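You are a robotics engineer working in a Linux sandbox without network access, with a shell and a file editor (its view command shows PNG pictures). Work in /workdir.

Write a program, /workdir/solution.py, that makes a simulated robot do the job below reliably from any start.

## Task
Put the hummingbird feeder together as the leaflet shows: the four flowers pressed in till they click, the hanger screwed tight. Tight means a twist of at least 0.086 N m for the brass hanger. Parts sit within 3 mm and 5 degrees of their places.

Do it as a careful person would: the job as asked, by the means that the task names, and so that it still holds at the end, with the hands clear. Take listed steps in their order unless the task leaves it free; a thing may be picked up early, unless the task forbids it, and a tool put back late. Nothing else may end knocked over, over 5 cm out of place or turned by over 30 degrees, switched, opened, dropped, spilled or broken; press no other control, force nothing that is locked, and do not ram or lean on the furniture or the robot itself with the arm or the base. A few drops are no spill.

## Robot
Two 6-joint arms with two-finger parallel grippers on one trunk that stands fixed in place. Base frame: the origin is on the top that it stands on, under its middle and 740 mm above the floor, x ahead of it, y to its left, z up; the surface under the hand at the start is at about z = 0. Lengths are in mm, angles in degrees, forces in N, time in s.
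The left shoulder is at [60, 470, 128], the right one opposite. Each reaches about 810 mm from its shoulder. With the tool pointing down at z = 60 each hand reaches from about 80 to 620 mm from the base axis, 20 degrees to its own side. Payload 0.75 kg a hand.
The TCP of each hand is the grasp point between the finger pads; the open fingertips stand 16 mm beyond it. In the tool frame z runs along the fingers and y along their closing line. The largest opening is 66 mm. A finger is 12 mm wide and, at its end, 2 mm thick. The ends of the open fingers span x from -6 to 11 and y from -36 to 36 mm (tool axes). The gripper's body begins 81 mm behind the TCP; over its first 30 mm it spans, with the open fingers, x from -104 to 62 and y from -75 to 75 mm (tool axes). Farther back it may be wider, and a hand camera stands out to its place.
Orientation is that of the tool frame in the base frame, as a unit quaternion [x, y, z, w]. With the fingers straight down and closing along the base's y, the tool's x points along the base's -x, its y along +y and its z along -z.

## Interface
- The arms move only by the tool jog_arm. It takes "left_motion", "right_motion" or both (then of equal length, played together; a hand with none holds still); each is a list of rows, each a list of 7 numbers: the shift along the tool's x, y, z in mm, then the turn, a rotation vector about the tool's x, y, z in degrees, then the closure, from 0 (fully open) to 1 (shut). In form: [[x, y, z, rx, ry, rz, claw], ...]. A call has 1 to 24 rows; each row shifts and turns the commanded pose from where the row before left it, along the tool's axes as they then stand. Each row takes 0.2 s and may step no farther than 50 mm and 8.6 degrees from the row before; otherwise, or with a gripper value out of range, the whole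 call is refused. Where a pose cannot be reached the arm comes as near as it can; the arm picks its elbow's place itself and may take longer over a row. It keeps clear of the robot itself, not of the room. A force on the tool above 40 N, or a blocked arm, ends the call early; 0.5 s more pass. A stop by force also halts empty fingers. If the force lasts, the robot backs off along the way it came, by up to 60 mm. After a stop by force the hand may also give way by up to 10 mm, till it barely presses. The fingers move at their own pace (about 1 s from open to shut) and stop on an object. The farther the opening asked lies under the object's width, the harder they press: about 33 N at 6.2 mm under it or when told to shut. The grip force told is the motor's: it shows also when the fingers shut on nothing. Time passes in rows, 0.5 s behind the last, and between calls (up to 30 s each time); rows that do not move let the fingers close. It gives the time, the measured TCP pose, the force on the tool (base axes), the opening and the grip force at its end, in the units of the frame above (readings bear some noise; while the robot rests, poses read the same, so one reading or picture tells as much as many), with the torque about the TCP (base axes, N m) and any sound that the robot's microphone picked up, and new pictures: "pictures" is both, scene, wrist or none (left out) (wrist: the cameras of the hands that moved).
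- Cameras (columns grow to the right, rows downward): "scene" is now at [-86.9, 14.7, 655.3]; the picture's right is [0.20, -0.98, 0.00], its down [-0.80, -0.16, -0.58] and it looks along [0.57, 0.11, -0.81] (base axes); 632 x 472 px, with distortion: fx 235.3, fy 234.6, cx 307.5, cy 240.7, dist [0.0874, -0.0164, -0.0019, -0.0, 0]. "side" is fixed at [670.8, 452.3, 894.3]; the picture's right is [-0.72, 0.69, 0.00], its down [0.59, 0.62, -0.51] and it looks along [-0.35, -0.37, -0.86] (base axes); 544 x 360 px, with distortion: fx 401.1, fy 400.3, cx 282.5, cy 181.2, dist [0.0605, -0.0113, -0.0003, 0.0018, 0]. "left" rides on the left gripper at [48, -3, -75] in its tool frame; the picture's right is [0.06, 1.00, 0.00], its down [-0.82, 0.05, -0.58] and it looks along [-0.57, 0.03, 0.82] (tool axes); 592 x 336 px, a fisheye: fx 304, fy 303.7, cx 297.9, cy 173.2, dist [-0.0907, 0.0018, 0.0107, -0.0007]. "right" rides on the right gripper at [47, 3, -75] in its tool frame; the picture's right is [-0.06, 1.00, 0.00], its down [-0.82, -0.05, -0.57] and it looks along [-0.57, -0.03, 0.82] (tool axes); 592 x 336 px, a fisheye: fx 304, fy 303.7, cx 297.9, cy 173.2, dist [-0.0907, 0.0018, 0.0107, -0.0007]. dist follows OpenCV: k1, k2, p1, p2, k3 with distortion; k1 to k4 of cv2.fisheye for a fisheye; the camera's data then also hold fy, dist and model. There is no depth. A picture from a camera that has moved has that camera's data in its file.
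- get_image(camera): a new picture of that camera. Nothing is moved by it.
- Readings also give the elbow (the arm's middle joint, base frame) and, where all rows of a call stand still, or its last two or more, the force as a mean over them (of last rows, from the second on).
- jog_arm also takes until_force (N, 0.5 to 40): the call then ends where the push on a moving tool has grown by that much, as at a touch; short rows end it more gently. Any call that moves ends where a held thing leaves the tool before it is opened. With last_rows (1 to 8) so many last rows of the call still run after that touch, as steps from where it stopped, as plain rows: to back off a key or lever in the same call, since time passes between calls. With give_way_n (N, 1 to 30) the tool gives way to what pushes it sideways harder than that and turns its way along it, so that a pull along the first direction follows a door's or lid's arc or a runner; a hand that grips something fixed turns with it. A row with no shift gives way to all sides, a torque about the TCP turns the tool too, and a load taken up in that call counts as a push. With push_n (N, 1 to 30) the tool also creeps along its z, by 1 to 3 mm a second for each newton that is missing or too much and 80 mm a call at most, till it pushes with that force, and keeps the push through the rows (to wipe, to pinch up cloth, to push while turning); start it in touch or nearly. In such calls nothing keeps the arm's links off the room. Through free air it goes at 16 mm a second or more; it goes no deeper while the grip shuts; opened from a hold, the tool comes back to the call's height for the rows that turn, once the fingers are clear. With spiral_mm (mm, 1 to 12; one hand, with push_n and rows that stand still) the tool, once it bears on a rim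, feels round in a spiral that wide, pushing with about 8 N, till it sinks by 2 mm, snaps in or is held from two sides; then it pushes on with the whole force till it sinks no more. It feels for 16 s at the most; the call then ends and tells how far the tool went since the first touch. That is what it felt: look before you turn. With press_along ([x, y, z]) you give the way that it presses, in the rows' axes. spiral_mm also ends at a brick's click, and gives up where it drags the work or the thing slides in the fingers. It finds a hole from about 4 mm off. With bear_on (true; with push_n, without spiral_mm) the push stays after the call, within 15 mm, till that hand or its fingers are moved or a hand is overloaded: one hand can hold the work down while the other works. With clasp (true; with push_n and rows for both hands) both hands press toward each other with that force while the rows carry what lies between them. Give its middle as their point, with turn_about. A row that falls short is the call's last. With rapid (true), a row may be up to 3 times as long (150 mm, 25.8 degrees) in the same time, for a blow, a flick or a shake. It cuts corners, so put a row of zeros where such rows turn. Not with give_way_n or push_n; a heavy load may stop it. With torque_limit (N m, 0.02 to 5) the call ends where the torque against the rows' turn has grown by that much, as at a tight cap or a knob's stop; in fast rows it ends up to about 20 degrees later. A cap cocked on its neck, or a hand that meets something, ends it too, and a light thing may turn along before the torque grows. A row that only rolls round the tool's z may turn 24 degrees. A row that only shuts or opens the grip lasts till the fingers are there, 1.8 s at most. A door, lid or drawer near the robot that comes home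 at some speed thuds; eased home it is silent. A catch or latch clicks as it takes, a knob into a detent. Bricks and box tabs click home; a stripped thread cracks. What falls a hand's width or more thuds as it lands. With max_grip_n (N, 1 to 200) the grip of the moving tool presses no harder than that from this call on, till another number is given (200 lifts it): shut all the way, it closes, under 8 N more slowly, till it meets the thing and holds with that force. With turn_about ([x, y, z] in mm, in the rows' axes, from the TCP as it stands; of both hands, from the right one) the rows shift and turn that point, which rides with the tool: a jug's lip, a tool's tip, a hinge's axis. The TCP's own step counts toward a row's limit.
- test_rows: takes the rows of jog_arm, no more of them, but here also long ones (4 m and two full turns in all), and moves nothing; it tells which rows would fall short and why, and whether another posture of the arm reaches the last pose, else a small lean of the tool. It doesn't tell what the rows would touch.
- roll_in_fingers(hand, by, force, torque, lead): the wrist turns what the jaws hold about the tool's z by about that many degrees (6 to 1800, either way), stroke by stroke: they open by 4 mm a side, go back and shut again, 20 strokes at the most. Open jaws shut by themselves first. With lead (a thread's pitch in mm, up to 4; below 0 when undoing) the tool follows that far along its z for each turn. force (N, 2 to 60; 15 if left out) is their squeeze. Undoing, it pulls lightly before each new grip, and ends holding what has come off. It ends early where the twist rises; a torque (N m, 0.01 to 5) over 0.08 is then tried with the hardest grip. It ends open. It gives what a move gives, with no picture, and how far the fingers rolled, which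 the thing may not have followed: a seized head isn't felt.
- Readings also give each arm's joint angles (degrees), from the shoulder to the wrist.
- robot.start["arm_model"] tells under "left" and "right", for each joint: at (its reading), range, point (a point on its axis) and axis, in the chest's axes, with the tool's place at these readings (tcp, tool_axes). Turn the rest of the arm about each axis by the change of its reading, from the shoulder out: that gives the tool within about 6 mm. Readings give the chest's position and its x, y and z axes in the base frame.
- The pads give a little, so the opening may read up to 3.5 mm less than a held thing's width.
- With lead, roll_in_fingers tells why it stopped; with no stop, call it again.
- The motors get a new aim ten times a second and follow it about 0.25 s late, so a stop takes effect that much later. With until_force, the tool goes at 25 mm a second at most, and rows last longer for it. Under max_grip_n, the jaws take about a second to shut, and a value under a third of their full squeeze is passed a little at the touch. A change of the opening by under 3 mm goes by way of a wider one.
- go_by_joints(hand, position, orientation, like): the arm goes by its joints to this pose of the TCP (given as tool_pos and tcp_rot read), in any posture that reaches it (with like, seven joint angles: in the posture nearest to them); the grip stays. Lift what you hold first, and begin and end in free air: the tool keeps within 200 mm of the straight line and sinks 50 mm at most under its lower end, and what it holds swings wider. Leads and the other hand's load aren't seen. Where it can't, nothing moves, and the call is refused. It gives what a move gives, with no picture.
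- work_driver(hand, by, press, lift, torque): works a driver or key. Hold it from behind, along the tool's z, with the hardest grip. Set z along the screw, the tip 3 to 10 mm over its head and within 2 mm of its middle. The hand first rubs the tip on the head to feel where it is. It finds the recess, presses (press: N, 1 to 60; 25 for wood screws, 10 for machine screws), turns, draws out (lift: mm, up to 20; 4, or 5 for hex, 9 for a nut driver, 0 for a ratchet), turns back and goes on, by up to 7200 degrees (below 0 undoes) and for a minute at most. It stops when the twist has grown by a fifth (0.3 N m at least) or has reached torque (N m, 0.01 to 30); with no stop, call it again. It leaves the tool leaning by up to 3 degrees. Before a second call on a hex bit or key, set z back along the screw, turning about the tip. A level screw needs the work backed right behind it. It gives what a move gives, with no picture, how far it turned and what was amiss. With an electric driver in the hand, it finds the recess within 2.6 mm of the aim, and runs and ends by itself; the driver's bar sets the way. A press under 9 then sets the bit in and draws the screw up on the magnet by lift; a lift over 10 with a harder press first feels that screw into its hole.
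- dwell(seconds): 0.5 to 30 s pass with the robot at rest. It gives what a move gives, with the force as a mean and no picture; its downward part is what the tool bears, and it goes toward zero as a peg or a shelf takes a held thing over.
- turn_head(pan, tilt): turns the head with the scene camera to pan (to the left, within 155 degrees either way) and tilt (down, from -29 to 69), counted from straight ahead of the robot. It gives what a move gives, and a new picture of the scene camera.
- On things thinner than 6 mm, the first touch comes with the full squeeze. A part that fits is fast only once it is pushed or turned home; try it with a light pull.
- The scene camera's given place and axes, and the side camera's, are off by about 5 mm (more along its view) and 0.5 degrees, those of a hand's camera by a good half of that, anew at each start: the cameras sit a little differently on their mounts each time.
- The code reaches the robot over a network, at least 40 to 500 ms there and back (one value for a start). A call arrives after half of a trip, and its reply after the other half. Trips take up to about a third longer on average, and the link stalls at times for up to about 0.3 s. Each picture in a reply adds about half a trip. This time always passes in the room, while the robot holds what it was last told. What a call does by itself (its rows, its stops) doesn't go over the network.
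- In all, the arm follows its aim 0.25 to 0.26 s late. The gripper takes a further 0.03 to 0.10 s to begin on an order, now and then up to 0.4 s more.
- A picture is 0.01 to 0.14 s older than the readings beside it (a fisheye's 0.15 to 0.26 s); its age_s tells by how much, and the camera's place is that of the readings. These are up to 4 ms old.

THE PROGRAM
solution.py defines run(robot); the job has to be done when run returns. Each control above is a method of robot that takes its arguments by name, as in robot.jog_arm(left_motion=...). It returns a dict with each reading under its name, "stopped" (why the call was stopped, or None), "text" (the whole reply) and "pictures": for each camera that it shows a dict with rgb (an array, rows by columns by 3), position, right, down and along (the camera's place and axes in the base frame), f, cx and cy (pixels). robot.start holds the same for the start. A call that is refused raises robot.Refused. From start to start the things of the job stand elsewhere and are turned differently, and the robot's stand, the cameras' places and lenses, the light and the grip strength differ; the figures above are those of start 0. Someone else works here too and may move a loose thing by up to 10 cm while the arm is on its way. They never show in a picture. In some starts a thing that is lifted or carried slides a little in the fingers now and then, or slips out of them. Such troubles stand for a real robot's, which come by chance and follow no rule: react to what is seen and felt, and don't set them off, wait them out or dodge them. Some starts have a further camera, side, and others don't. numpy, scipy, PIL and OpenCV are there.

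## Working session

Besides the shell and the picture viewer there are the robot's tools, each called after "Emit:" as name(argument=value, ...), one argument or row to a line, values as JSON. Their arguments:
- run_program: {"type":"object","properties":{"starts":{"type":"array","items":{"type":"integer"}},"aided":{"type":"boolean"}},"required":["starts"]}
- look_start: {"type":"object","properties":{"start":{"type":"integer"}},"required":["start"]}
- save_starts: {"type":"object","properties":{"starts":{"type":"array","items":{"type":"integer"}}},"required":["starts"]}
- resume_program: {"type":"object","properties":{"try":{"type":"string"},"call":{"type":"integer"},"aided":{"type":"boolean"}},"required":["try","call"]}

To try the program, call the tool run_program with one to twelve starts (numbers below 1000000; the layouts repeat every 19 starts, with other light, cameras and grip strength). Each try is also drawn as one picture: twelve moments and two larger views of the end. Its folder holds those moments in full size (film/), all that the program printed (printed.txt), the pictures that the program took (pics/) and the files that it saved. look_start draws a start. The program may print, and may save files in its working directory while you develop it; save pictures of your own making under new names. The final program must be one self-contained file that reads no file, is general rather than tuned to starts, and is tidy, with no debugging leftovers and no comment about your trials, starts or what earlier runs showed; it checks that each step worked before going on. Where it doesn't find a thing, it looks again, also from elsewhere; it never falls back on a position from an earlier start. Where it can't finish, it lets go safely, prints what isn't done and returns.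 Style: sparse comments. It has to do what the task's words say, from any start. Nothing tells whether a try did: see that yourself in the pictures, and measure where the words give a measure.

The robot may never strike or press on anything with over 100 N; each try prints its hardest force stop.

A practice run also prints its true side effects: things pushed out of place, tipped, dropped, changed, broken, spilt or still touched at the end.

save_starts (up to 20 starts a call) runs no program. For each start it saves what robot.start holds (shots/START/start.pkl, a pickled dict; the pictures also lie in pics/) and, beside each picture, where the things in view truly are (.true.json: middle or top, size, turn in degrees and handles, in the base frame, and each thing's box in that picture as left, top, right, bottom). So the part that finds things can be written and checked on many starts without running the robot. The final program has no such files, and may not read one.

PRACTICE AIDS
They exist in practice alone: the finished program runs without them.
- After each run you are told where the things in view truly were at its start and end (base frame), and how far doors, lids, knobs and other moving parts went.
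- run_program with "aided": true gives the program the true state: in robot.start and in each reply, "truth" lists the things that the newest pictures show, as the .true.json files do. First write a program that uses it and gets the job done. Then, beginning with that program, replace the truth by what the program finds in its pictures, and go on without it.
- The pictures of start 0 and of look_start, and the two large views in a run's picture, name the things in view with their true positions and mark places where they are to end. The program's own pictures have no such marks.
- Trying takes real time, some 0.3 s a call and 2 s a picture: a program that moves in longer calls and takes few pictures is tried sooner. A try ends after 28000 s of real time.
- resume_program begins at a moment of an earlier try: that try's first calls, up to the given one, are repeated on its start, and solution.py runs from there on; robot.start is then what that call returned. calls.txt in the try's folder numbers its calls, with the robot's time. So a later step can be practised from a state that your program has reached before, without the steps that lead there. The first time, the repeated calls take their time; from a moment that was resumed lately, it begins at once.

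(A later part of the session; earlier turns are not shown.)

```bash
cd /workdir; cat src/a_geom.py src/b_vision.py src/c_parts.py
```

```text
"""Assembles the hummingbird feeder: cover, four flowers, ant guard cup, brass hanger."""
import copy
from dataclasses import dataclass

import cv2
import numpy as np
from scipy import ndimage
from scipy.spatial import cKDTree
from scipy.spatial.transform import Rotation

EX, EY, UP = np.eye(3)
LEVEL = EX + EY
SKEW = np.cross(np.eye(3), np.eye(3)[:, None]).reshape(3, 9)


class Setback(Exception):
    """A step did not go as planned; the job looks round again and replans."""


# ---------------------------------------------------------------- geometry

def norm(v):
    return np.sqrt(np.square(v).sum(axis=-1))


def unit(v):
    return np.asarray(v, float) / (norm(v)[..., None] + 1e-30)


def apply(R, v):
    return (R @ np.asarray(v, float)[..., None])[..., 0]


def transpose(R):
    return np.swapaxes(R, -1, -2)


def turn(axis, degrees):
    K = (unit(axis) @ SKEW).reshape(np.shape(axis)[:-1] + (3, 3))
    a = np.radians(degrees)[..., None, None]
    return np.eye(3) + np.sin(a) * K + (1 - np.cos(a)) * (K @ K)


def exp(rotvec):
    return turn(rotvec, np.degrees(norm(rotvec)))


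def log(R):
    return Rotation.from_matrix(np.array(R)).as_rotvec()


def angle(a, b):
    return np.degrees(np.arccos(np.clip((unit(a) * unit(b)).sum(axis=-1), -1, 1)))


def swing(a, b):
    """The smallest rotation that takes direction a to direction b."""
    return turn(np.cross(a, unit(b) + [1e-9, 2e-9, 0]), angle(a, b))


def heading(v):
    return np.degrees(np.arctan2(v[..., 1], v[..., 0]))


def wrap(degrees, period=360):
    return (degrees + period / 2) % period - period / 2


def excess(value, limit=0):
    return np.maximum(value - limit, 0)


def combinations(*values):
    return [grid.ravel() for grid in np.meshgrid(*values, indexing='ij')]


class Pose:
    """A rigid pose, or a batch of them."""

    def __init__(self, p=(0, 0, 0), R=np.eye(3)):
        self.p, self.R = np.asarray(p, float), np.asarray(R, float)
        if self.p.shape[:-1] != self.R.shape[:-2]:
            batch = np.broadcast_shapes(self.p.shape[:-1], self.R.shape[:-2])
            self.p, self.R = np.broadcast_to(self.p, batch + (3,)), np.broadcast_to(self.R, batch + (3, 3))

    def __len__(self):
        return len(self.p)

    def __getitem__(self, index):
        return Pose(self.p[index], self.R[index])

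    def __mul__(self, other):
        return Pose(apply(self.R, other.p) + self.p, self.R @ other.R)

    def __call__(self, points):
        points = np.asarray(points, float)
        return points @ transpose(self.R) + (self.p[..., None, :] if points.ndim > 1 else self.p)

    def inv(self):
        return Pose(-apply(transpose(self.R), self.p), transpose(self.R))

    def shifted(self, by):
        return Pose(self.p + by, self.R)

    def backed(self, by):
        return self.shifted(-by * self.axis)

    def error_to(self, other):
        return np.concatenate([other.p - self.p, log(other.R @ transpose(self.R))], axis=-1)

    def moved(self, step):
        return Pose(self.p + step[..., :3], exp(step[..., 3:]) @ self.R)

    @property
    def axis(self):
        return self.R[..., 2]

    @property
    def yaw(self):
        return heading(self.R[..., 0])

    @property
    def tilt(self):
        return angle(self.axis, UP)


def upright(p, yaw):
    return Pose(p, turn(UP, yaw))


def circle(r, z=0.0, n=48):
    a = np.arange(n) * 2 * np.pi / n
    return np.c_[r * np.cos(a), r * np.sin(a), np.full(n, z)]


def lathe(*profile, n=48):
    return np.vstack([circle(r, z, n) for r, z in profile])


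def rod(a, b, n):
    return np.linspace(np.array(a, float), np.array(b, float), n)


def lattice(xs, ys, zs):
    return np.stack(combinations(xs, ys, zs), axis=-1).astype(float)


# ---------------------------------------------------------------- pictures

# Linear colour measures that fall off where a part of that colour ends.
CHANNELS = {'red': (1, -1, 0), 'green': (-0.5, 1, -0.5), 'yellow': (-0.3, 1, -0.85),
            'wood': (1, 0, -1), 'dark': (-0.2, -0.3, -0.5)}


def disc(size):
    return cv2.getStructuringElement(cv2.MORPH_ELLIPSE, (size, size))


def large_patches(mask, area):
    _, labels, stats, _ = cv2.connectedComponentsWithStats(np.uint8(mask))
    large = stats[:, cv2.CC_STAT_AREA] > area
    large[0] = False
    return np.uint8(large[labels])


class View:
    """A picture with its camera's pose, and a mask of the pixels that tell nothing."""

    def __init__(self, picture):
        self.rgb = picture['rgb'].astype(np.float32)
        self.f = np.array([picture['f'], picture.get('fy', picture['f'])])
        self.centre = np.array([picture['cx'], picture['cy']])
        self.dist = np.r_[picture.get('dist', []), np.zeros(5)][:5]
        self.fisheye = picture.get('model') == 'fisheye'
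        axes = np.array([picture['right'], picture['down'], picture['along']]).T
        self.pose = Pose(picture['position'], exp(log(axes)))
        self.light = float(np.percentile(self.rgb.max(axis=2), 80))
        top, low = self.rgb.max(axis=2), self.rgb.min(axis=2)
        dark = np.uint8((top < 0.42 * self.light) & (top - low < 0.06 * self.light + 0.12 * top))
        self.robot = large_patches(cv2.morphologyEx(dark, cv2.MORPH_OPEN, disc(3)), 1500)
        self.hidden = np.zeros_like(self.robot)
        self.cache = {}

    def project(self, points):
        return self.pixels(self.pose.inv()(points))

    def pixels(self, rays):
        x, y, z = np.moveaxis(rays, -1, 0)
        k = self.dist
        if self.fisheye:
            r = np.hypot(x, y) + 1e-12
            t = np.minimum(np.arctan2(r, z), 1.6)
            s = t * np.polyval([k[3], k[2], k[1], k[0], 1], t * t) / r
            return np.stack([x * s, y * s], -1) * self.f + self.centre
        z = np.maximum(z, 1e-3)
        x, y = x / z, y / z
        r2 = np.minimum(x * x + y * y, 3)
        s = np.polyval([k[4], k[1], k[0], 1], r2)
        return np.stack([x * s + 2 * k[2] * x * y + k[3] * (r2 + 2 * x * x),
                         y * s + 2 * k[3] * x * y + k[2] * (r2 + 2 * y * y)], -1) * self.f + self.centre

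    def channel(self, colour):
        if colour not in self.cache:
            self.cache[colour] = self.rgb @ np.float32(CHANNELS[colour]) / self.light
        return self.cache[colour]

    def mask(self, colour):
        """255 where the picture has that colour; brass counts as yellow."""
        if (colour, 'mask') not in self.cache:
            r, g, b = np.moveaxis(np.log(cv2.GaussianBlur(self.rgb, (0, 0), 0.6) + 0.05 * self.light), -1, 0)
            if colour == 'red':
                found = r - g > 0.25 + 2 * np.maximum(g - b, (b - g) / 2)
            elif colour == 'green':
                found = (g - r > 0.15) & (g - b > 0.1)
            elif colour == 'yellow':
                found = (g - b > 0.2) & (g - b > 1.6 * (r - g) + 0.15) & (r - g > -0.12)
            else:
                found = (r - b > 0.2) & (r - g > 0.05) & (g - b > 0.05)
            self.cache[colour, 'mask'] = np.uint8(found) * np.uint8(255)
        return self.cache[colour, 'mask']

    def distances(self, colour):
        """Each pixel's distance from the nearest border of that colour."""
        if (colour, 'distance') not in self.cache:
            border = cv2.morphologyEx(self.mask(colour), cv2.MORPH_GRADIENT, np.ones((2, 2)))
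            self.cache[colour, 'distance'] = cv2.distanceTransform(~border, cv2.DIST_L2, 3)
        return self.cache[colour, 'distance']

    @staticmethod
    def sample(image, uv, outside=0):
        uv = np.float32(uv).reshape(len(uv), -1, 2)
        values = cv2.remap(image, uv, None, cv2.INTER_LINEAR, borderMode=cv2.BORDER_CONSTANT, borderValue=outside)
        return values[:, 0] if uv.shape[1] == 1 else values

    def shows(self, uv):
        return self.sample(self.hidden, uv, outside=255) == 0

    def silhouette(self, shape, pose, margin=0):
        mask = np.zeros_like(self.hidden)
        for hull in shape.solids:
            corners = cv2.convexHull(np.int32(np.clip(self.project(pose(hull)), -3000, 3000) * 8))
            cv2.fillConvexPoly(mask, corners, 255, shift=3)
        for line, radius in shape.tubes:
            line = pose(line)
            width = 2 * radius * self.f[0] / norm(line - self.pose.p).mean()
            corners = np.int32(np.clip(self.project(line), -3000, 3000) * 8)
            cv2.polylines(mask, [corners], False, 255, int(np.clip(width, 1, 99)), shift=3)
        return cv2.dilate(mask, disc(2 * margin + 1))

    def overlap(self, shape, pose):
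        """How well the model's silhouette and the patch of its colour cover each other, from 0 to 1."""
        model = self.silhouette(shape, pose) & ~self.hidden
        patch = self.mask(shape.colour) & self.silhouette(shape, pose, 8) & ~self.hidden
        return np.count_nonzero(model & patch) / (np.count_nonzero(model | patch) + 1)

    def without(self, things, margin=2):
        """The same view with these (shape, pose) pairs masked out."""
        view = copy.copy(self)
        for shape, pose in things:
            view.hidden = view.hidden | self.silhouette(shape, pose, margin)
        return view

    def without_robot(self):
        view = copy.copy(self)
        view.hidden = self.hidden | cv2.dilate(self.robot * np.uint8(255), disc(5))
        return view


class Shape:
    """A part's model: convex pieces and tubes give its outline, rims are round edges within it.

    A drum (radius, height) hides what lies behind it; an inset is a piece of another colour."""

    def __init__(self, colour, hulls=(), tubes=(), rims=(), drum=None, inset=None):
        self.colour, self.hulls, self.tubes, self.rims = colour, list(hulls), list(tubes), list(rims)
        self.drum, self.inset = drum, inset
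        self.solids = self.hulls + (inset.hulls if inset else [])
        if drum:
            self.solids.append(lathe((drum[0], 0), drum))
        self.points = np.vstack(self.solids + [line for line, _ in self.tubes])
        self.middle = (self.points.min(axis=0) + self.points.max(axis=0)) / 2

    def edges(self, eye, step):
        """Edge points seen from the eye, about step radians apart, and their outward normals."""
        look = swing(UP, self.middle - eye)
        found, fences = [], []
        for hull in self.hulls:
            local = (hull - eye) @ look
            corners = hull[cv2.convexHull(np.float32(1e3 * local[:, :2] / local[:, 2:]), returnPoints=False)[:, 0]]
            after = np.roll(corners, -1, axis=0)
            normals = np.cross(unit(after - eye), unit(corners - eye))
            ends = np.cumsum(norm(normals))
            at = np.arange(step / 2, ends[-1], step)
            k = np.searchsorted(ends, at)
            back = ((ends[k] - at) / norm(normals)[k])[:, None]
            fences.append(unit(normals))
            found.append((after[k] + back * (corners[k] - after[k]), fences[-1][k]))
        for line, radius in self.tubes:
            sights = unit(line - eye)
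            side = unit(np.cross(np.gradient(line, axis=0), sights))
            walked = np.cumsum(norm(np.gradient(sights, axis=0))) // step
            spaced = np.diff(walked, prepend=-1) > 0
            found += [((line + radius * s)[spaced], s[spaced]) for s in (side, -side)]
        points, normals = (np.vstack(x) for x in zip(*found))
        beside = unit(unit(points - eye) + 0.15 * step * normals)
        free = np.ones(len(points), bool)
        for fence in fences:
            free &= (beside @ fence.T).max(axis=1) > 0
        for line, radius in self.tubes:
            free &= (beside @ unit(line - eye).T < np.cos(radius / norm(line - eye))).all(axis=1)
        if self.drum:
            sight = eye - points
            top = np.clip((self.drum[1] - points[:, 2]) / np.maximum(sight[:, 2], 1e-6), 0, 1)
            nearest = np.clip(-(points * sight)[:, :2].sum(axis=1) / norm(sight[:, :2]) ** 2, 0, top)
            free &= (norm((points + nearest[:, None] * sight)[:, :2]) > self.drum[0]) | (top == 0)
        found = [(points[free], normals[free])]
        for x, y, z, radius, outward in self.rims:
            if eye[2] - z > 0.3 * norm(eye - [x, y, z]):
                radial = circle(1, n=max(10, int(2 * np.pi * radius / norm(eye - [x, y, z]) / step)))
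                ring = [x, y, z] + radius * radial
                found.append((ring, outward * unit(np.cross(np.cross(UP, radial), eye - ring))))
        return tuple(np.vstack(x) for x in zip(*found))


def match_edges(view, shape, pose, reach):
    """Visible model edge points, their normals, and how many pixels off the picture has them (nan if nowhere)."""
    camera = pose.inv() * view.pose
    f = view.f[0]
    points, normals = shape.edges(camera.p, 3 / f)
    offsets = np.arange(-reach - 2.5, reach + 2.6, 0.5)
    if not len(points):
        return points, normals, np.zeros(0)
    uv = view.pixels((unit(points - camera.p)[:, None] + normals[:, None] * offsets[:, None] / f) @ camera.R)
    blind = ~view.shows(uv)
    seen = ~blind[:, len(offsets) // 2 - 3:len(offsets) // 2 + 4].any(axis=1)
    profile = view.sample(view.channel(shape.colour), uv)
    drop = np.zeros_like(profile)
    drop[:, 2:-2] = profile[:, :-4] - profile[:, 4:]
    usable = ~ndimage.maximum_filter1d(blind, 7, axis=1) & (abs(offsets) <= reach)
    if shape.colour != 'dark':
        coloured = view.sample(view.mask(shape.colour), uv) > 60
        usable &= np.roll(ndimage.maximum_filter1d(coloured, 7, axis=1), 2, axis=1)
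    usable &= drop >= ndimage.maximum_filter1d(drop, 3, axis=1)
    best = np.argmax(drop * usable / (1 + (offsets / reach) ** 2), axis=1)
    rows = np.arange(len(best))
    near = np.clip(best[:, None] + np.arange(-3, 4), 0, len(offsets) - 1)
    weight = np.maximum(drop[rows[:, None], near] - 0.5 * drop[rows, best][:, None], 0) + 1e-9
    off = (weight * offsets[near]).sum(axis=1) / weight.sum(axis=1)
    off[~usable[rows, best] | (drop[rows, best] < 0.03)] = np.nan
    return points[seen], normals[seen], off[seen]


class Fit:
    """A fitted pose, with the number and the share of the model's edge points that the pictures bear out."""

    def __init__(self, pose, share=0.0, count=0, info=None):
        self.pose, self.share, self.count, self.info = pose, share, count, info

    def good(self, share=0.55, count=20):
        return self.share >= share and self.count >= count

    def spread(self, view, kind):
        """Its covariance about the part's middle, allowing for edges that are all seen a little off."""
        sight = self.pose(kind.shape.middle) - view.pose.p
        blur = 0.2 * norm(sight) / view.f[0]
        floor = np.diag(np.square([blur] * 3 + [2 * blur / kind.radius] * 3))
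        floor[:3, :3] += np.outer(sight, sight) * (blur / kind.radius) ** 2
        return np.linalg.inv(self.info + np.diag([1e-4] * 3 + [1] * 3)) + floor


def fit(views, shape, guess, reach=10, slack=15, tilt=6, spin=30):
    """Moves the model from the guess onto the views' edges. Slack is in mm, tilt and spin in degrees."""
    along = np.outer(guess.axis, guess.axis)
    prior = np.zeros((6, 6))
    prior[:3, :3] = np.diag(1 / np.square(np.ones(3) * slack))
    prior[3:, 3:] = (np.eye(3) - along) / np.radians(tilt) ** 2 + along / np.radians(spin) ** 2
    centre, back = Pose(shape.middle), Pose(-shape.middle)
    pose = start = guess * centre
    for span in [r for r in (24, 24, 16, 10, 10, 6, 4) if r <= reach] + [3, 2, 2]:
        rows = []
        for view in views:
            for piece in filter(None, (shape, shape.inset)):
                points, normals, off = match_edges(view, piece, pose * back, span)
                arms, normals = (points - shape.middle) @ pose.R.T, normals @ pose.R.T
                scale = view.f[0] / norm(arms + pose.p - view.pose.p)
                rows.append(np.c_[np.c_[normals, np.cross(arms, normals)] * scale[:, None], off])
        rows = np.vstack(rows)
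        matched = rows[np.isfinite(rows[:, 6])]
        if len(matched) < 8:
            return Fit(guess)
        J, off = matched[:, :6], matched[:, 6]
        move, noise = np.zeros(6), max(0.5, span / 4)
        for scale in (2, 1, 0.7, 0.5):
            weight = 1 / (1 + ((off - J @ move) / (scale * span / 2.5)) ** 2) ** 2 / noise ** 2
            info = J.T @ (J * weight[:, None])
            move = np.linalg.solve(info + prior, J.T @ (weight * off) + prior @ pose.error_to(start))
        pose = pose.moved(move)
    count = int((abs(off - J @ move) < 1).sum())
    return Fit(pose * back, count / len(rows), count, info)


def search(view, shape, guesses, radius, keep=3, **options):
    """The best fit from the likeliest of these guesses, each tried at level shifts up to that radius."""
    ranked = []
    for guess in guesses:
        eye = guess.inv()(view.pose.p)
        scale = norm(eye - shape.middle) / view.f[0]
        points = guess(shape.edges(eye, 3 / view.f[0])[0])
        points = points[::len(points) // 70 + 1]
        pitch = max(2.5 * scale, radius / 14)
        ticks = np.arange(-int(radius / pitch), int(radius / pitch) + 1) * pitch
        shifts = lattice(ticks, ticks, 0)
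        shifts = shifts[norm(shifts) <= radius]
        uv = view.project(points + shifts[:, None])
        cost = np.minimum(view.sample(view.distances(shape.colour), uv) / (2 * pitch / scale), 1)
        cost = np.where(view.shows(uv), cost, 0.6).mean(axis=1) + 0.05 * norm(shifts) / (radius + 1)
        ranked.append((cost.min(), guess.shifted(shifts[np.argmin(cost)]), pitch / scale))
    ranked.sort(key=lambda entry: entry[0])
    fits = [fit([view], shape, guess, reach=max(6, 2.5 * pitch), **options) for _, guess, pitch in ranked[:keep]]
    return max(fits, key=lambda found: found.share * found.count)


# ---------------------------------------------------------------- parts

@dataclass(eq=False)
class Grip:
    """A way to pinch a part on its axis, with the closing line square to that axis."""
    height: float       # on the part's axis
    pinch: tuple        # where that point lies in the tool frame
    width: float
    opening: float
    leans: tuple        # least and greatest angle between the tool and the part's axis
    cost: float = 0
    yaw: float = None   # of the hand against the part, where the part is not round there


@dataclass(eq=False)
class Kind:
    name: str
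    shape: Shape
    outline: list       # (radius, height) of discs that wrap it
    footprint: tuple    # radii between which it shows its colour from above
    marks: tuple        # heights at which it shows most of that colour
    period: float       # it looks the same when turned by this
    grips: list
    tilts: tuple = (0,)
    count: int = 1
    mouth: float = 0    # its height above the table where it first meets the feeder
    seat: float = 0     # and where it ends
    max_lean: float = 40

    def __post_init__(self):
        self.radius = max(radius for radius, _ in self.outline)
        self.holds = [(grip, lean) for grip in self.grips for lean in range(grip.leans[0], grip.leans[1] + 1, 5)]

    def resting(self, point, tilt, yaw, spin=90):
        """Its pose with its middle over that point of a surface."""
        R = turn(UP, yaw) @ turn(EY, tilt) @ turn(UP, spin)
        return Pose(point - R @ self.shape.middle * LEVEL - min((self.shape.points @ R[2]).min(), 0) * UP, R)


@dataclass(eq=False)
class Thing:
    kind: Kind
    pose: Pose
    place: int = None   # its number in the calibration


PLATE_TOP, BOARD_TOP = 12.0, 16.0
BOARD_HALF = np.array([105.0, 65.0])
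PORTS = circle(48, 0, 4)
PETAL = np.vstack([Pose([7.54, 0, 23.3], turn(EY, -5.3))(lathe((1, -0.67), (1, 0.67), n=32) * [7.22, 7.35, 1]),
                   circle(10.2, 18.2, 20)[[-2, -1, 0, 1, 2]], [[0, 0, 18.2], [0, 0, 22.25]]])
BOARD = Shape('wood', [lattice([-1, 1], [-1, 1], [0, 1]) * [*BOARD_HALF, BOARD_TOP]])

BASIN = Kind('basin',
             Shape('red', drum=(75, 32), inset=Shape('yellow', [lathe((2.61, 48), (2.61, 77), n=16)]),
                   tubes=[(circle(91.9, 12.5, 300), 2.45)]
                   + [(rod([76, 0, 12.5], [88, 0, 12.5], 8) @ turn(UP, 60 * k), 3.03) for k in range(6)]),
             outline=[(70, 0), (95, 15), (75, 31), (5, 78)], footprint=(86, 98), marks=(12,), period=60,
             grips=[Grip(63, (3, 0, 8), 5.5, 30, (-15, 30))])
COVER = Kind('cover',
             Shape('red', [lathe((73.6, 0), (75, 10), (74.3, 11), n=120), lathe((16.75, 11), (16.75, 28.2))],
                   rims=[(0, 0, 28.2, 3.58, -1)] + [(x, y, PLATE_TOP, 5.25, -1) for x, y, _ in PORTS]),
             outline=[(75, 0), (75, PLATE_TOP), (17, 28)], footprint=(0, 70), marks=(12,), period=90,
             grips=[Grip(22, (3, 0, 9), 33, 56, (-15, 15))], mouth=68, seat=20)
FLOWER = Kind('flower',
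              Shape('yellow', [lathe((2.6, 0), (4.44, 2.36), (4.73, 9.1), n=24), lathe((10.1, 9.1), (10.05, 19), n=32)]
                    + [PETAL @ turn(UP, 72 * k) for k in range(5)], rims=[(0, 0, 20.4, 2.7, -1)]),
              outline=[(5, 0), (10, 9), (15, 19), (15, 24)], footprint=(0, 11), marks=(16,), period=72,
              grips=[Grip(21.5, (3, 0, 8), 27, 46, (-90, 90)), Grip(21.5, (3.5, 0, 12.5), 27, 46, (-10, 10), cost=8),
                     Grip(12.5, (3.5, 0, 12.5), 20, 42, (105, 255))],
              tilts=(0, 74, 180), count=4, mouth=32, seat=23)
CUP = Kind('ant guard cup',
           Shape('green', [lathe((20, 0), (23.8, 22))], rims=[(0, 0, 22, 20.5, -1), (0, 0, 22, 7.5, 1), (0, 0, 22, 3.45, -1)]),
           outline=[(21, 0), (24, 22)], footprint=(0, 20), marks=(14,), period=20,
           grips=[Grip(15, (3, 0, 9), 45, 66, (-180, 175))], tilts=(0, 80, 180), mouth=77, seat=48)
HANGER = Kind('hanger',
              Shape('yellow', [lathe((9.1, 0), (9.1, 20.9), (2.14, 25.2), n=32)],
                    [(circle(14.9, 0, 120)[:, [0, 2, 1]] + 66.1 * UP, 2.3), (rod([0, 0, 25.2], [0, 0, 51.2], 32), 2.14)]),
              outline=[(9, 0), (9, 25), (5, 42), (17, 66), (12, 83)], footprint=(0, 8), marks=(12, 66), period=180,
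              grips=[Grip(66, (0, 0, -4), 4.7, 36, (-30, 30), yaw=0), Grip(35, (3.5, 0, 12), 4.3, 30, (-135, -45), yaw=90),
                     Grip(34, (3.5, 0, 12), 4.3, 30, (55, 135), yaw=90)],
              tilts=(0, 96), mouth=77, seat=70, max_lean=0)
STEPS = (COVER, FLOWER, CUP, HANGER)


def recognise(view, kinds, point, supports):
    """The thing of one of these kinds that best explains the colour seen toward that point, if any does."""
    best, best_score = None, 0.25
    eye = view.pose.p
    for kind in kinds:
        big = kind.radius > 50
        for tilt, support in ((tilt, support) for tilt in kind.tilts for support in supports):
            spins = np.arange(0, kind.period, 22.5)
            if tilt % 180:
                turns = zip(*combinations(np.arange(0, 360, 22.5), spins[::2] if kind is FLOWER else 90))
            else:
                turns = ((0, spin) for spin in spins)
            guesses = []
            for pose in (kind.resting(support * UP, tilt, yaw, spin) for yaw, spin in turns):
                for mark in pose(np.outer(kind.marks, UP)):
                    guesses.append(pose.shifted(eye + (point - eye) * (mark[2] - eye[2]) / (point[2] - eye[2]) - mark))
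            found = search(view, kind.shape, guesses, 30 if big else 12, keep=10 if tilt % 180 else 3,
                           tilt=8 if big or tilt % 180 else 2, slack=(15, 15, 15 if big else 1))
            score = found.share * (1 if big else view.overlap(kind.shape, found.pose))
            if found.good(0.6, 30) and score > best_score:
                best, best_score = (kind, found), score
    return best
```

```bash
cd /workdir; cat src/d_arm.py
```

```text
# ---------------------------------------------------------------- arms

# By joint, in degrees: how far friction lets it trail its aim, how far it sags when stretched out, how far it may misread.
BAND = np.array([0.27, 0.5, 0.38, 0.07, 0.07, 0.28])
SAG = np.array([0.0, 1.55, 0.7, 0.3, 0.27, 0.0])
BIAS_SPREAD = np.array([1.2, 0.8, 0.8, 3.0, 2.0, 2.5])
STIFFNESS = np.array([43, 265, 227, 10.4, 37, 10.4]) * 1e3 * np.radians(1) ** 2
OPENING = 66.0
SIGHT = unit([-0.42, 0, 0.89])

# One finger in the tool frame, with y counted from its pad: the corners of its tip, then those of its root.
FINGER = np.array([[-1.2, 0, 16], [8.7, 0, 16], [8.7, 1.83, 16], [-1.2, 1.83, 16],
                   [-28.85, 7.7, -60], [17, 7.7, -40], [19.75, 26.65, -40], [-28.85, 26.65, -60]])
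KNUCKLE = lathe((10.6, 4), (10.6, 29), n=24)[:, [0, 2, 1]] + [14, 0, -46]


def hand_turn(yaw, lean=0.0):
    """Fingers down with the camera facing the way of yaw; lean swings the tips that way too."""
    return turn(UP, yaw) @ turn(EY, 180 - lean)


def both_fingers(points, width):
    return [(points + width / 2 * EY) * [1, side, 1] for side in (1, -1)]


def fingers(width):
    return Shape('dark', both_fingers(FINGER, width) + both_fingers(KNUCKLE, width))


def balls(points, radius):
    points = np.reshape(points, (-1, 3))
    return np.c_[points, np.full(len(points), radius)]


def hand_balls(*widths):
    """Balls (x, y, z, radius) that outline the hand at these openings."""
    edges = FINGER[:4] + np.reshape([0, 0.08, 0.17, 0.3, 0.5, 0.75, 1], (-1, 1, 1)) * (FINGER[4:] - FINGER[:4])
    body = [balls(lattice(np.linspace(-104, 62, 8), np.linspace(-75, 75, 7), -81), 10), balls([48, 0, -75], 27),
            balls(lattice(np.linspace(-104, 62, 4), np.linspace(-75, 75, 4), -125), 14), balls([0, 0, -190], 55)]
    return np.vstack(body + [balls(both_fingers(edges, width), 0) for width in widths]
                     + [balls(both_fingers(KNUCKLE.mean(axis=0), width), 16) for width in widths])


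class Chain:
    """Nominal kinematics of one arm, with all joints at zero when it points straight up."""

    def __init__(self, model, chest):
        points = np.array(model['point']) + chest
        self.shoulder = points[1]
        upper, fore = points[3] - points[1], points[5] - points[3]
        self.bend = angle(upper, UP) * np.sign(upper[:2] @ (upper + fore)[:2]) - model['at'][1]
        self.upper, self.fore, self.hand = norm(upper), norm(fore), norm(np.array(model['tcp']) + chest - points[5])
        self.low, self.high = np.delete(model['range'], 2, axis=0).T
        self.low[2] = self.bend + 3

    def frames(self, q):
        q = np.moveaxis(q, -1, 0)
        R1 = turn(UP, q[0])
        R3 = R1 @ turn(EY, q[1] + q[2])
        R5 = R3 @ turn(UP, q[3]) @ turn(EY, q[4])
        elbow = self.shoulder + self.upper * (R1 @ turn(EY, q[1] + self.bend))[..., 2]
        wrist = elbow + self.fore * R3[..., 2]
        axes = [UP, R1[..., 1], R1[..., 1], R3[..., 2], R5[..., 1], R5[..., 2]]
        points = [self.shoulder, self.shoulder, elbow, wrist, wrist, wrist]
        return Pose(wrist + self.hand * R5[..., 2], R5 @ turn(UP, q[5])), axes, points

    def pose(self, q):
        return self.frames(q)[0]

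    def jacobian(self, q, point):
        _, axes, points = self.frames(q)
        return np.radians(np.c_[np.cross(axes, point - np.array(points)), axes].T)

    def sag(self, q):
        pose, axes, points = self.frames(q)
        links = ((points[1] + points[2]) / 2, 0.8, 2), ((points[2] + points[3]) / 2, 0.9, 4), ((points[3] + pose.p) / 2, 0.9, 6)
        load = sum(mass * np.cross(axes, place - np.array(points))[:, 2] * (np.arange(6) < joints) for place, mass, joints in links)
        return SAG * load / [1, 1160, 495, 90, 90, 1]

    def joints(self, pose, roll_near=0.0):
        """Joint angles for the pose; out of reach, those that point the stretched arm at it."""
        wrist = pose.p - self.hand * pose.axis - self.shoulder
        a, b, d = self.upper, self.fore, norm(wrist)
        swivel = heading(wrist)
        lift = angle(wrist, UP) - np.degrees(np.arccos(np.clip((a * a + d * d - b * b) / (2 * a * d), -1, 1))) - self.bend
        elbow = np.degrees(np.arccos(np.clip((d * d - a * a - b * b) / (2 * a * b), -1, 1))) + self.bend
        W = transpose(turn(UP, swivel) @ turn(EY, lift + elbow)) @ pose.R
        roll = roll_near + wrap(180 - heading(W[..., 2, :]) - roll_near)
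        return np.stack([swivel, lift, elbow, heading(W[..., 2]), angle(W[..., 2], UP), roll], axis=-1)

    def allows(self, q, margin=0):
        return ((q > self.low + margin) & (q < self.high - margin)).all(axis=-1)

    def strain(self, pose):
        """A cost that grows toward the arm's limits and is infinite beyond."""
        q = self.joints(pose)
        cost = ((q[..., 3] / 60) ** 2 + (q[..., 5] / 100) ** 2 + (excess(45, q[..., 4]) / 12) ** 2
                + (excess(self.bend + 45, q[..., 2]) / 10) ** 2)
        return np.where(self.allows(q, np.array([20, 4, 12, 55, 7, 15])) & (q[..., 4] > 15), cost, np.inf)

    def within_reach(self, pose):
        wrist = pose.p - self.hand * pose.axis - self.shoulder
        reach = np.sqrt(excess((self.upper + self.fore - 6) ** 2, wrist[..., 2] ** 2))
        return pose.shifted(-unit(wrist * LEVEL) * excess(norm(wrist * LEVEL), reach)[..., None])


class Arm:
    """One arm. q is what its joints read, aim what they were told, and bias how far they truly lie from q."""

    def __init__(self, robot, side):
        self.robot, self.side = robot, side
        self.chain = Chain(robot.start['arm_model'][side], np.array(robot.start['chest position']))
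        self.home = Pose(self.chain.shoulder + [240, 0, 100], hand_turn(0))
        self.bias, self.trim, self.play = np.zeros((3, 6))
        self.opening, self.heard = OPENING, ''
        self.held = self.grip = self.in_hand = None
        self.take(robot.start)
        self.aim, self.in_step = self.q + self.chain.sag(self.q), False
        self.told_mount = self.mount = self.chain.pose(self.q).inv() * View(robot.start['pictures'][side]).pose

    def take(self, reply):
        read = Pose(reply[self.side + '_tool_pos'], Rotation.from_quat(reply[self.side + '_tcp_rot']).as_matrix())
        self.q = self.chain.joints(read, reply[self.side + '_joint angles'][6])
        self.width = reply[self.side + '_grip_width']
        self.twist = -read.axis @ reply[self.side + '_torque']
        self.heard += str(reply.get('heard') or '')

    @property
    def pose(self):
        return self.chain.pose(self.q + self.bias)

    @property
    def holding(self):
        return self.opening == 0 and self.width > max(2, self.grip.width - 12)

    def balls(self):
        """The outline of the hand and what it holds, in the tool frame."""
        load = [balls(self.in_hand(lathe(*self.held.kind.outline, n=16)), 0)] if self.held else []
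        return np.vstack([hand_balls(max(self.width, self.opening))] + load)

    def rows_to(self, aim):
        rolls = np.array_equal(aim[:5], self.aim[:5])
        for n in range(1, 200):
            poses = self.chain.pose(np.linspace(self.aim, aim, n + 1))
            steps = poses[:-1].inv() * poses[1:]
            turns = np.degrees(log(steps.R))
            if norm(steps.p).max() < 42 and norm(turns).max() < (20 if rolls else 8):
                return np.c_[steps.p, turns].round(4).tolist()

    def send(self, aims, wait=2):
        """Runs the command through these joint angles, then lets some rows pass."""
        rows = []
        for aim in aims:
            rows += self.rows_to(aim)
            self.play, self.aim = np.clip(self.play + aim - self.aim, -BAND, BAND), aim
        rows = [row + [1 - self.opening / OPENING] for row in rows + [[0] * 6] * wait]
        for first in range(0, len(rows), 24):
            reply = self.robot.jog_arm(**{self.side + '_motion': rows[first:first + 24]})
            self.take(reply)
            if reply['stopped'] or 'out of reach' in reply['text']:
                self.aim = self.q + self.chain.sag(self.q) * ('now the measured one' not in reply['text'])
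                self.in_step = False
                raise Setback(f"the {self.side} arm stopped: {reply['stopped'] or 'out of reach'}")

    def resting_aim(self, q):
        return q + self.trim + self.chain.sag(q)

    def follow(self, path, wait=2, learn=True):
        """Leads the joints along the path, ahead of their friction and sag."""
        aims, play, last = [], self.play, self.q
        for q in path - self.bias:
            moved = abs(q - last) > 0.04
            play, last = np.where(moved, BAND * np.sign(q - last), play), np.where(moved, q, last)
            aims.append(self.resting_aim(q) + play)
        self.send(aims, wait)
        if learn:
            self.trim = self.trim + 0.5 * np.clip(path[-1] - self.bias - self.q, -0.8, 0.8)

    def line(self, pose, step=10, wait=2, learn=True):
        error = self.pose.error_to(pose)
        n = int(max(norm(error[:3]) / step, np.degrees(norm(error[3:])) / 5)) + 1
        path = self.chain.joints(self.pose.moved(np.linspace(0, error, n + 1)[1:]), self.q[5])
        if not self.chain.allows(path - self.bias).all() or abs(path[-1, 3] - self.q[3]) > 120:
            raise Setback(f'the {self.side} arm cannot reach')
        self.follow(path, wait, learn)

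    def settle(self, pose, within):
        for _ in range(3):
            error = self.pose.error_to(pose)
            if norm(error[:3]) > within or np.degrees(norm(error[3:])) > 2:
                self.line(pose)

    def turn_joints(self, change, rows=1):
        """Turns only these joints, so that the others stay stuck where they are."""
        slack = (BAND * np.sign(change) - self.play) * (change != 0)
        self.send(np.linspace(self.aim + slack, self.aim + slack + change, rows + 1)[1:])

    def nudge(self, point, shift):
        """Shifts a point that rides with the hand sideways by the two light wrist joints, which stick least."""
        goal, local = point + shift, self.pose.inv()(point)
        for _ in range(3):
            point = self.pose(local)
            if norm((goal - point)[:2]) < 0.3:
                break
            J = self.chain.jacobian(self.q + self.bias, point)[:2, 3:5]
            self.turn_joints(np.r_[0, 0, 0, np.linalg.solve(J.T @ J + 0.1 * np.eye(2), J.T @ (goal - point)[:2]), 0])

    def dip_per_degree(self, point):
        return self.chain.jacobian(self.q + self.bias, point)[:3, 1]

    def dip(self, point, depth):
        self.turn_joints(np.r_[0, -depth / self.dip_per_degree(point)[2], 0, 0, 0, 0], rows=4)

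    def pushing_aim(self, q, force):
        """The aim that makes the hand at q press straight down with that force."""
        return self.resting_aim(q) - force * self.chain.jacobian(q, self.chain.pose(q).p)[2] / STIFFNESS

    def press(self, force):
        self.send(np.linspace(self.aim, self.pushing_aim(self.q, force), 4)[1:], wait=1)

    def open(self, width):
        self.opening = width
        self.send([], wait=1)

    def go_home_by_joints(self):
        """Also makes the command known again after a stop."""
        aim = self.chain.joints(self.home)
        self.take(self.robot.go_by_joints(hand=self.side, position=self.home.p.tolist(), like=np.insert(aim, 2, 0).tolist(),
                                          orientation=Rotation.from_matrix(self.home.R).as_quat().tolist()))
        self.aim, self.trim, self.in_step = aim, np.zeros(6), True
        self.play = np.clip(aim - self.resting_aim(self.q), -BAND, BAND)

    def look(self):
        view = View(self.robot.get_image(camera=self.side)['pictures'][self.side])
        self.q = view.q = self.chain.joints(view.pose * self.told_mount.inv(), self.q[5])
        view.pose = self.pose * self.mount
        return view.without_robot().without([(fingers(self.width), self.pose)])

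    def find_fingers(self):
        """Sets the camera's place on the hand by where it sees the open fingers."""
        view = View(self.robot.get_image(camera=self.side)['pictures'][self.side])
        view.pose = self.told_mount
        view.hidden[:] = 255
        view.hidden[:215, 90:-90] = view.hidden[:300, 200:-200] = 0
        found = fit([view], fingers(self.width), Pose(), reach=24, slack=3, tilt=0.3, spin=0.3)
        if found.good(0.7):
            self.mount = found.pose.inv() * self.told_mount


class Calibration:
    """Learns both arms' joint biases from their views of big parts that stand on the table."""

    def __init__(self, arms):
        self.arms, self.places, self.sights = arms, [], []

    def add(self, thing, sights):
        """Takes (arm, view, fit) triples of one moment, and gives the part's pose."""
        seen = sights[0][2].pose
        if thing.place is None or norm((seen.p - thing.pose.p)[:2]) > 15 or abs(wrap(seen.yaw - thing.pose.yaw)) > 6:
            thing.place = len(self.places)
            self.places.append(np.array([*seen.p[:2], seen.yaw]))
        middle = Pose(thing.kind.shape.middle)
        for arm, view, found in sights:
            weight = np.linalg.inv(found.spread(view, thing.kind) + np.diag(np.square([0.5] * 3 + [0.003] * 3)))
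            self.sights.append((arm, view.q, arm.mount * view.pose.inv() * found.pose * middle, middle, weight, thing.place))
        for _ in range(4):
            self.refine()
        for arm, view, _ in sights:
            view.pose = arm.chain.pose(view.q + arm.bias) * arm.mount
        return self.pose(thing.place)

    def pose(self, place):
        return upright([*self.places[place][:2], 0], self.places[place][2])

    def refine(self):
        n = 12 + 3 * len(self.places)
        H, g = np.diag(np.r_[np.tile(BIAS_SPREAD, 2) ** -2.0, np.full(n - 12, 1e-6)]), np.zeros(n)
        g[:12] = -H[:12, :12] @ np.concatenate([arm.bias for arm in self.arms])
        for arm, q, in_hand, middle, weight, place in self.sights:
            seen = arm.chain.pose(q + arm.bias) * in_hand
            error = seen.error_to(self.pose(place) * middle)
            J = np.zeros((6, n))
            first = 6 * self.arms.index(arm)
            J[:, first:first + 6] = arm.chain.jacobian(q + arm.bias, seen.p)
            J[[0, 1, 5], 12 + 3 * place + np.arange(3)] = -1, -1, -np.radians(1)
            weight = weight / np.sqrt(1 + error @ weight @ error / 20)
            H += J.T @ weight @ J
            g += J.T @ weight @ error
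        step = np.linalg.solve(H, g)
        for k, arm in enumerate(self.arms):
            arm.bias = arm.bias + step[6 * k:6 * k + 6]
        self.places = [place + move for place, move in zip(self.places, step[12:].reshape(-1, 3))]
```

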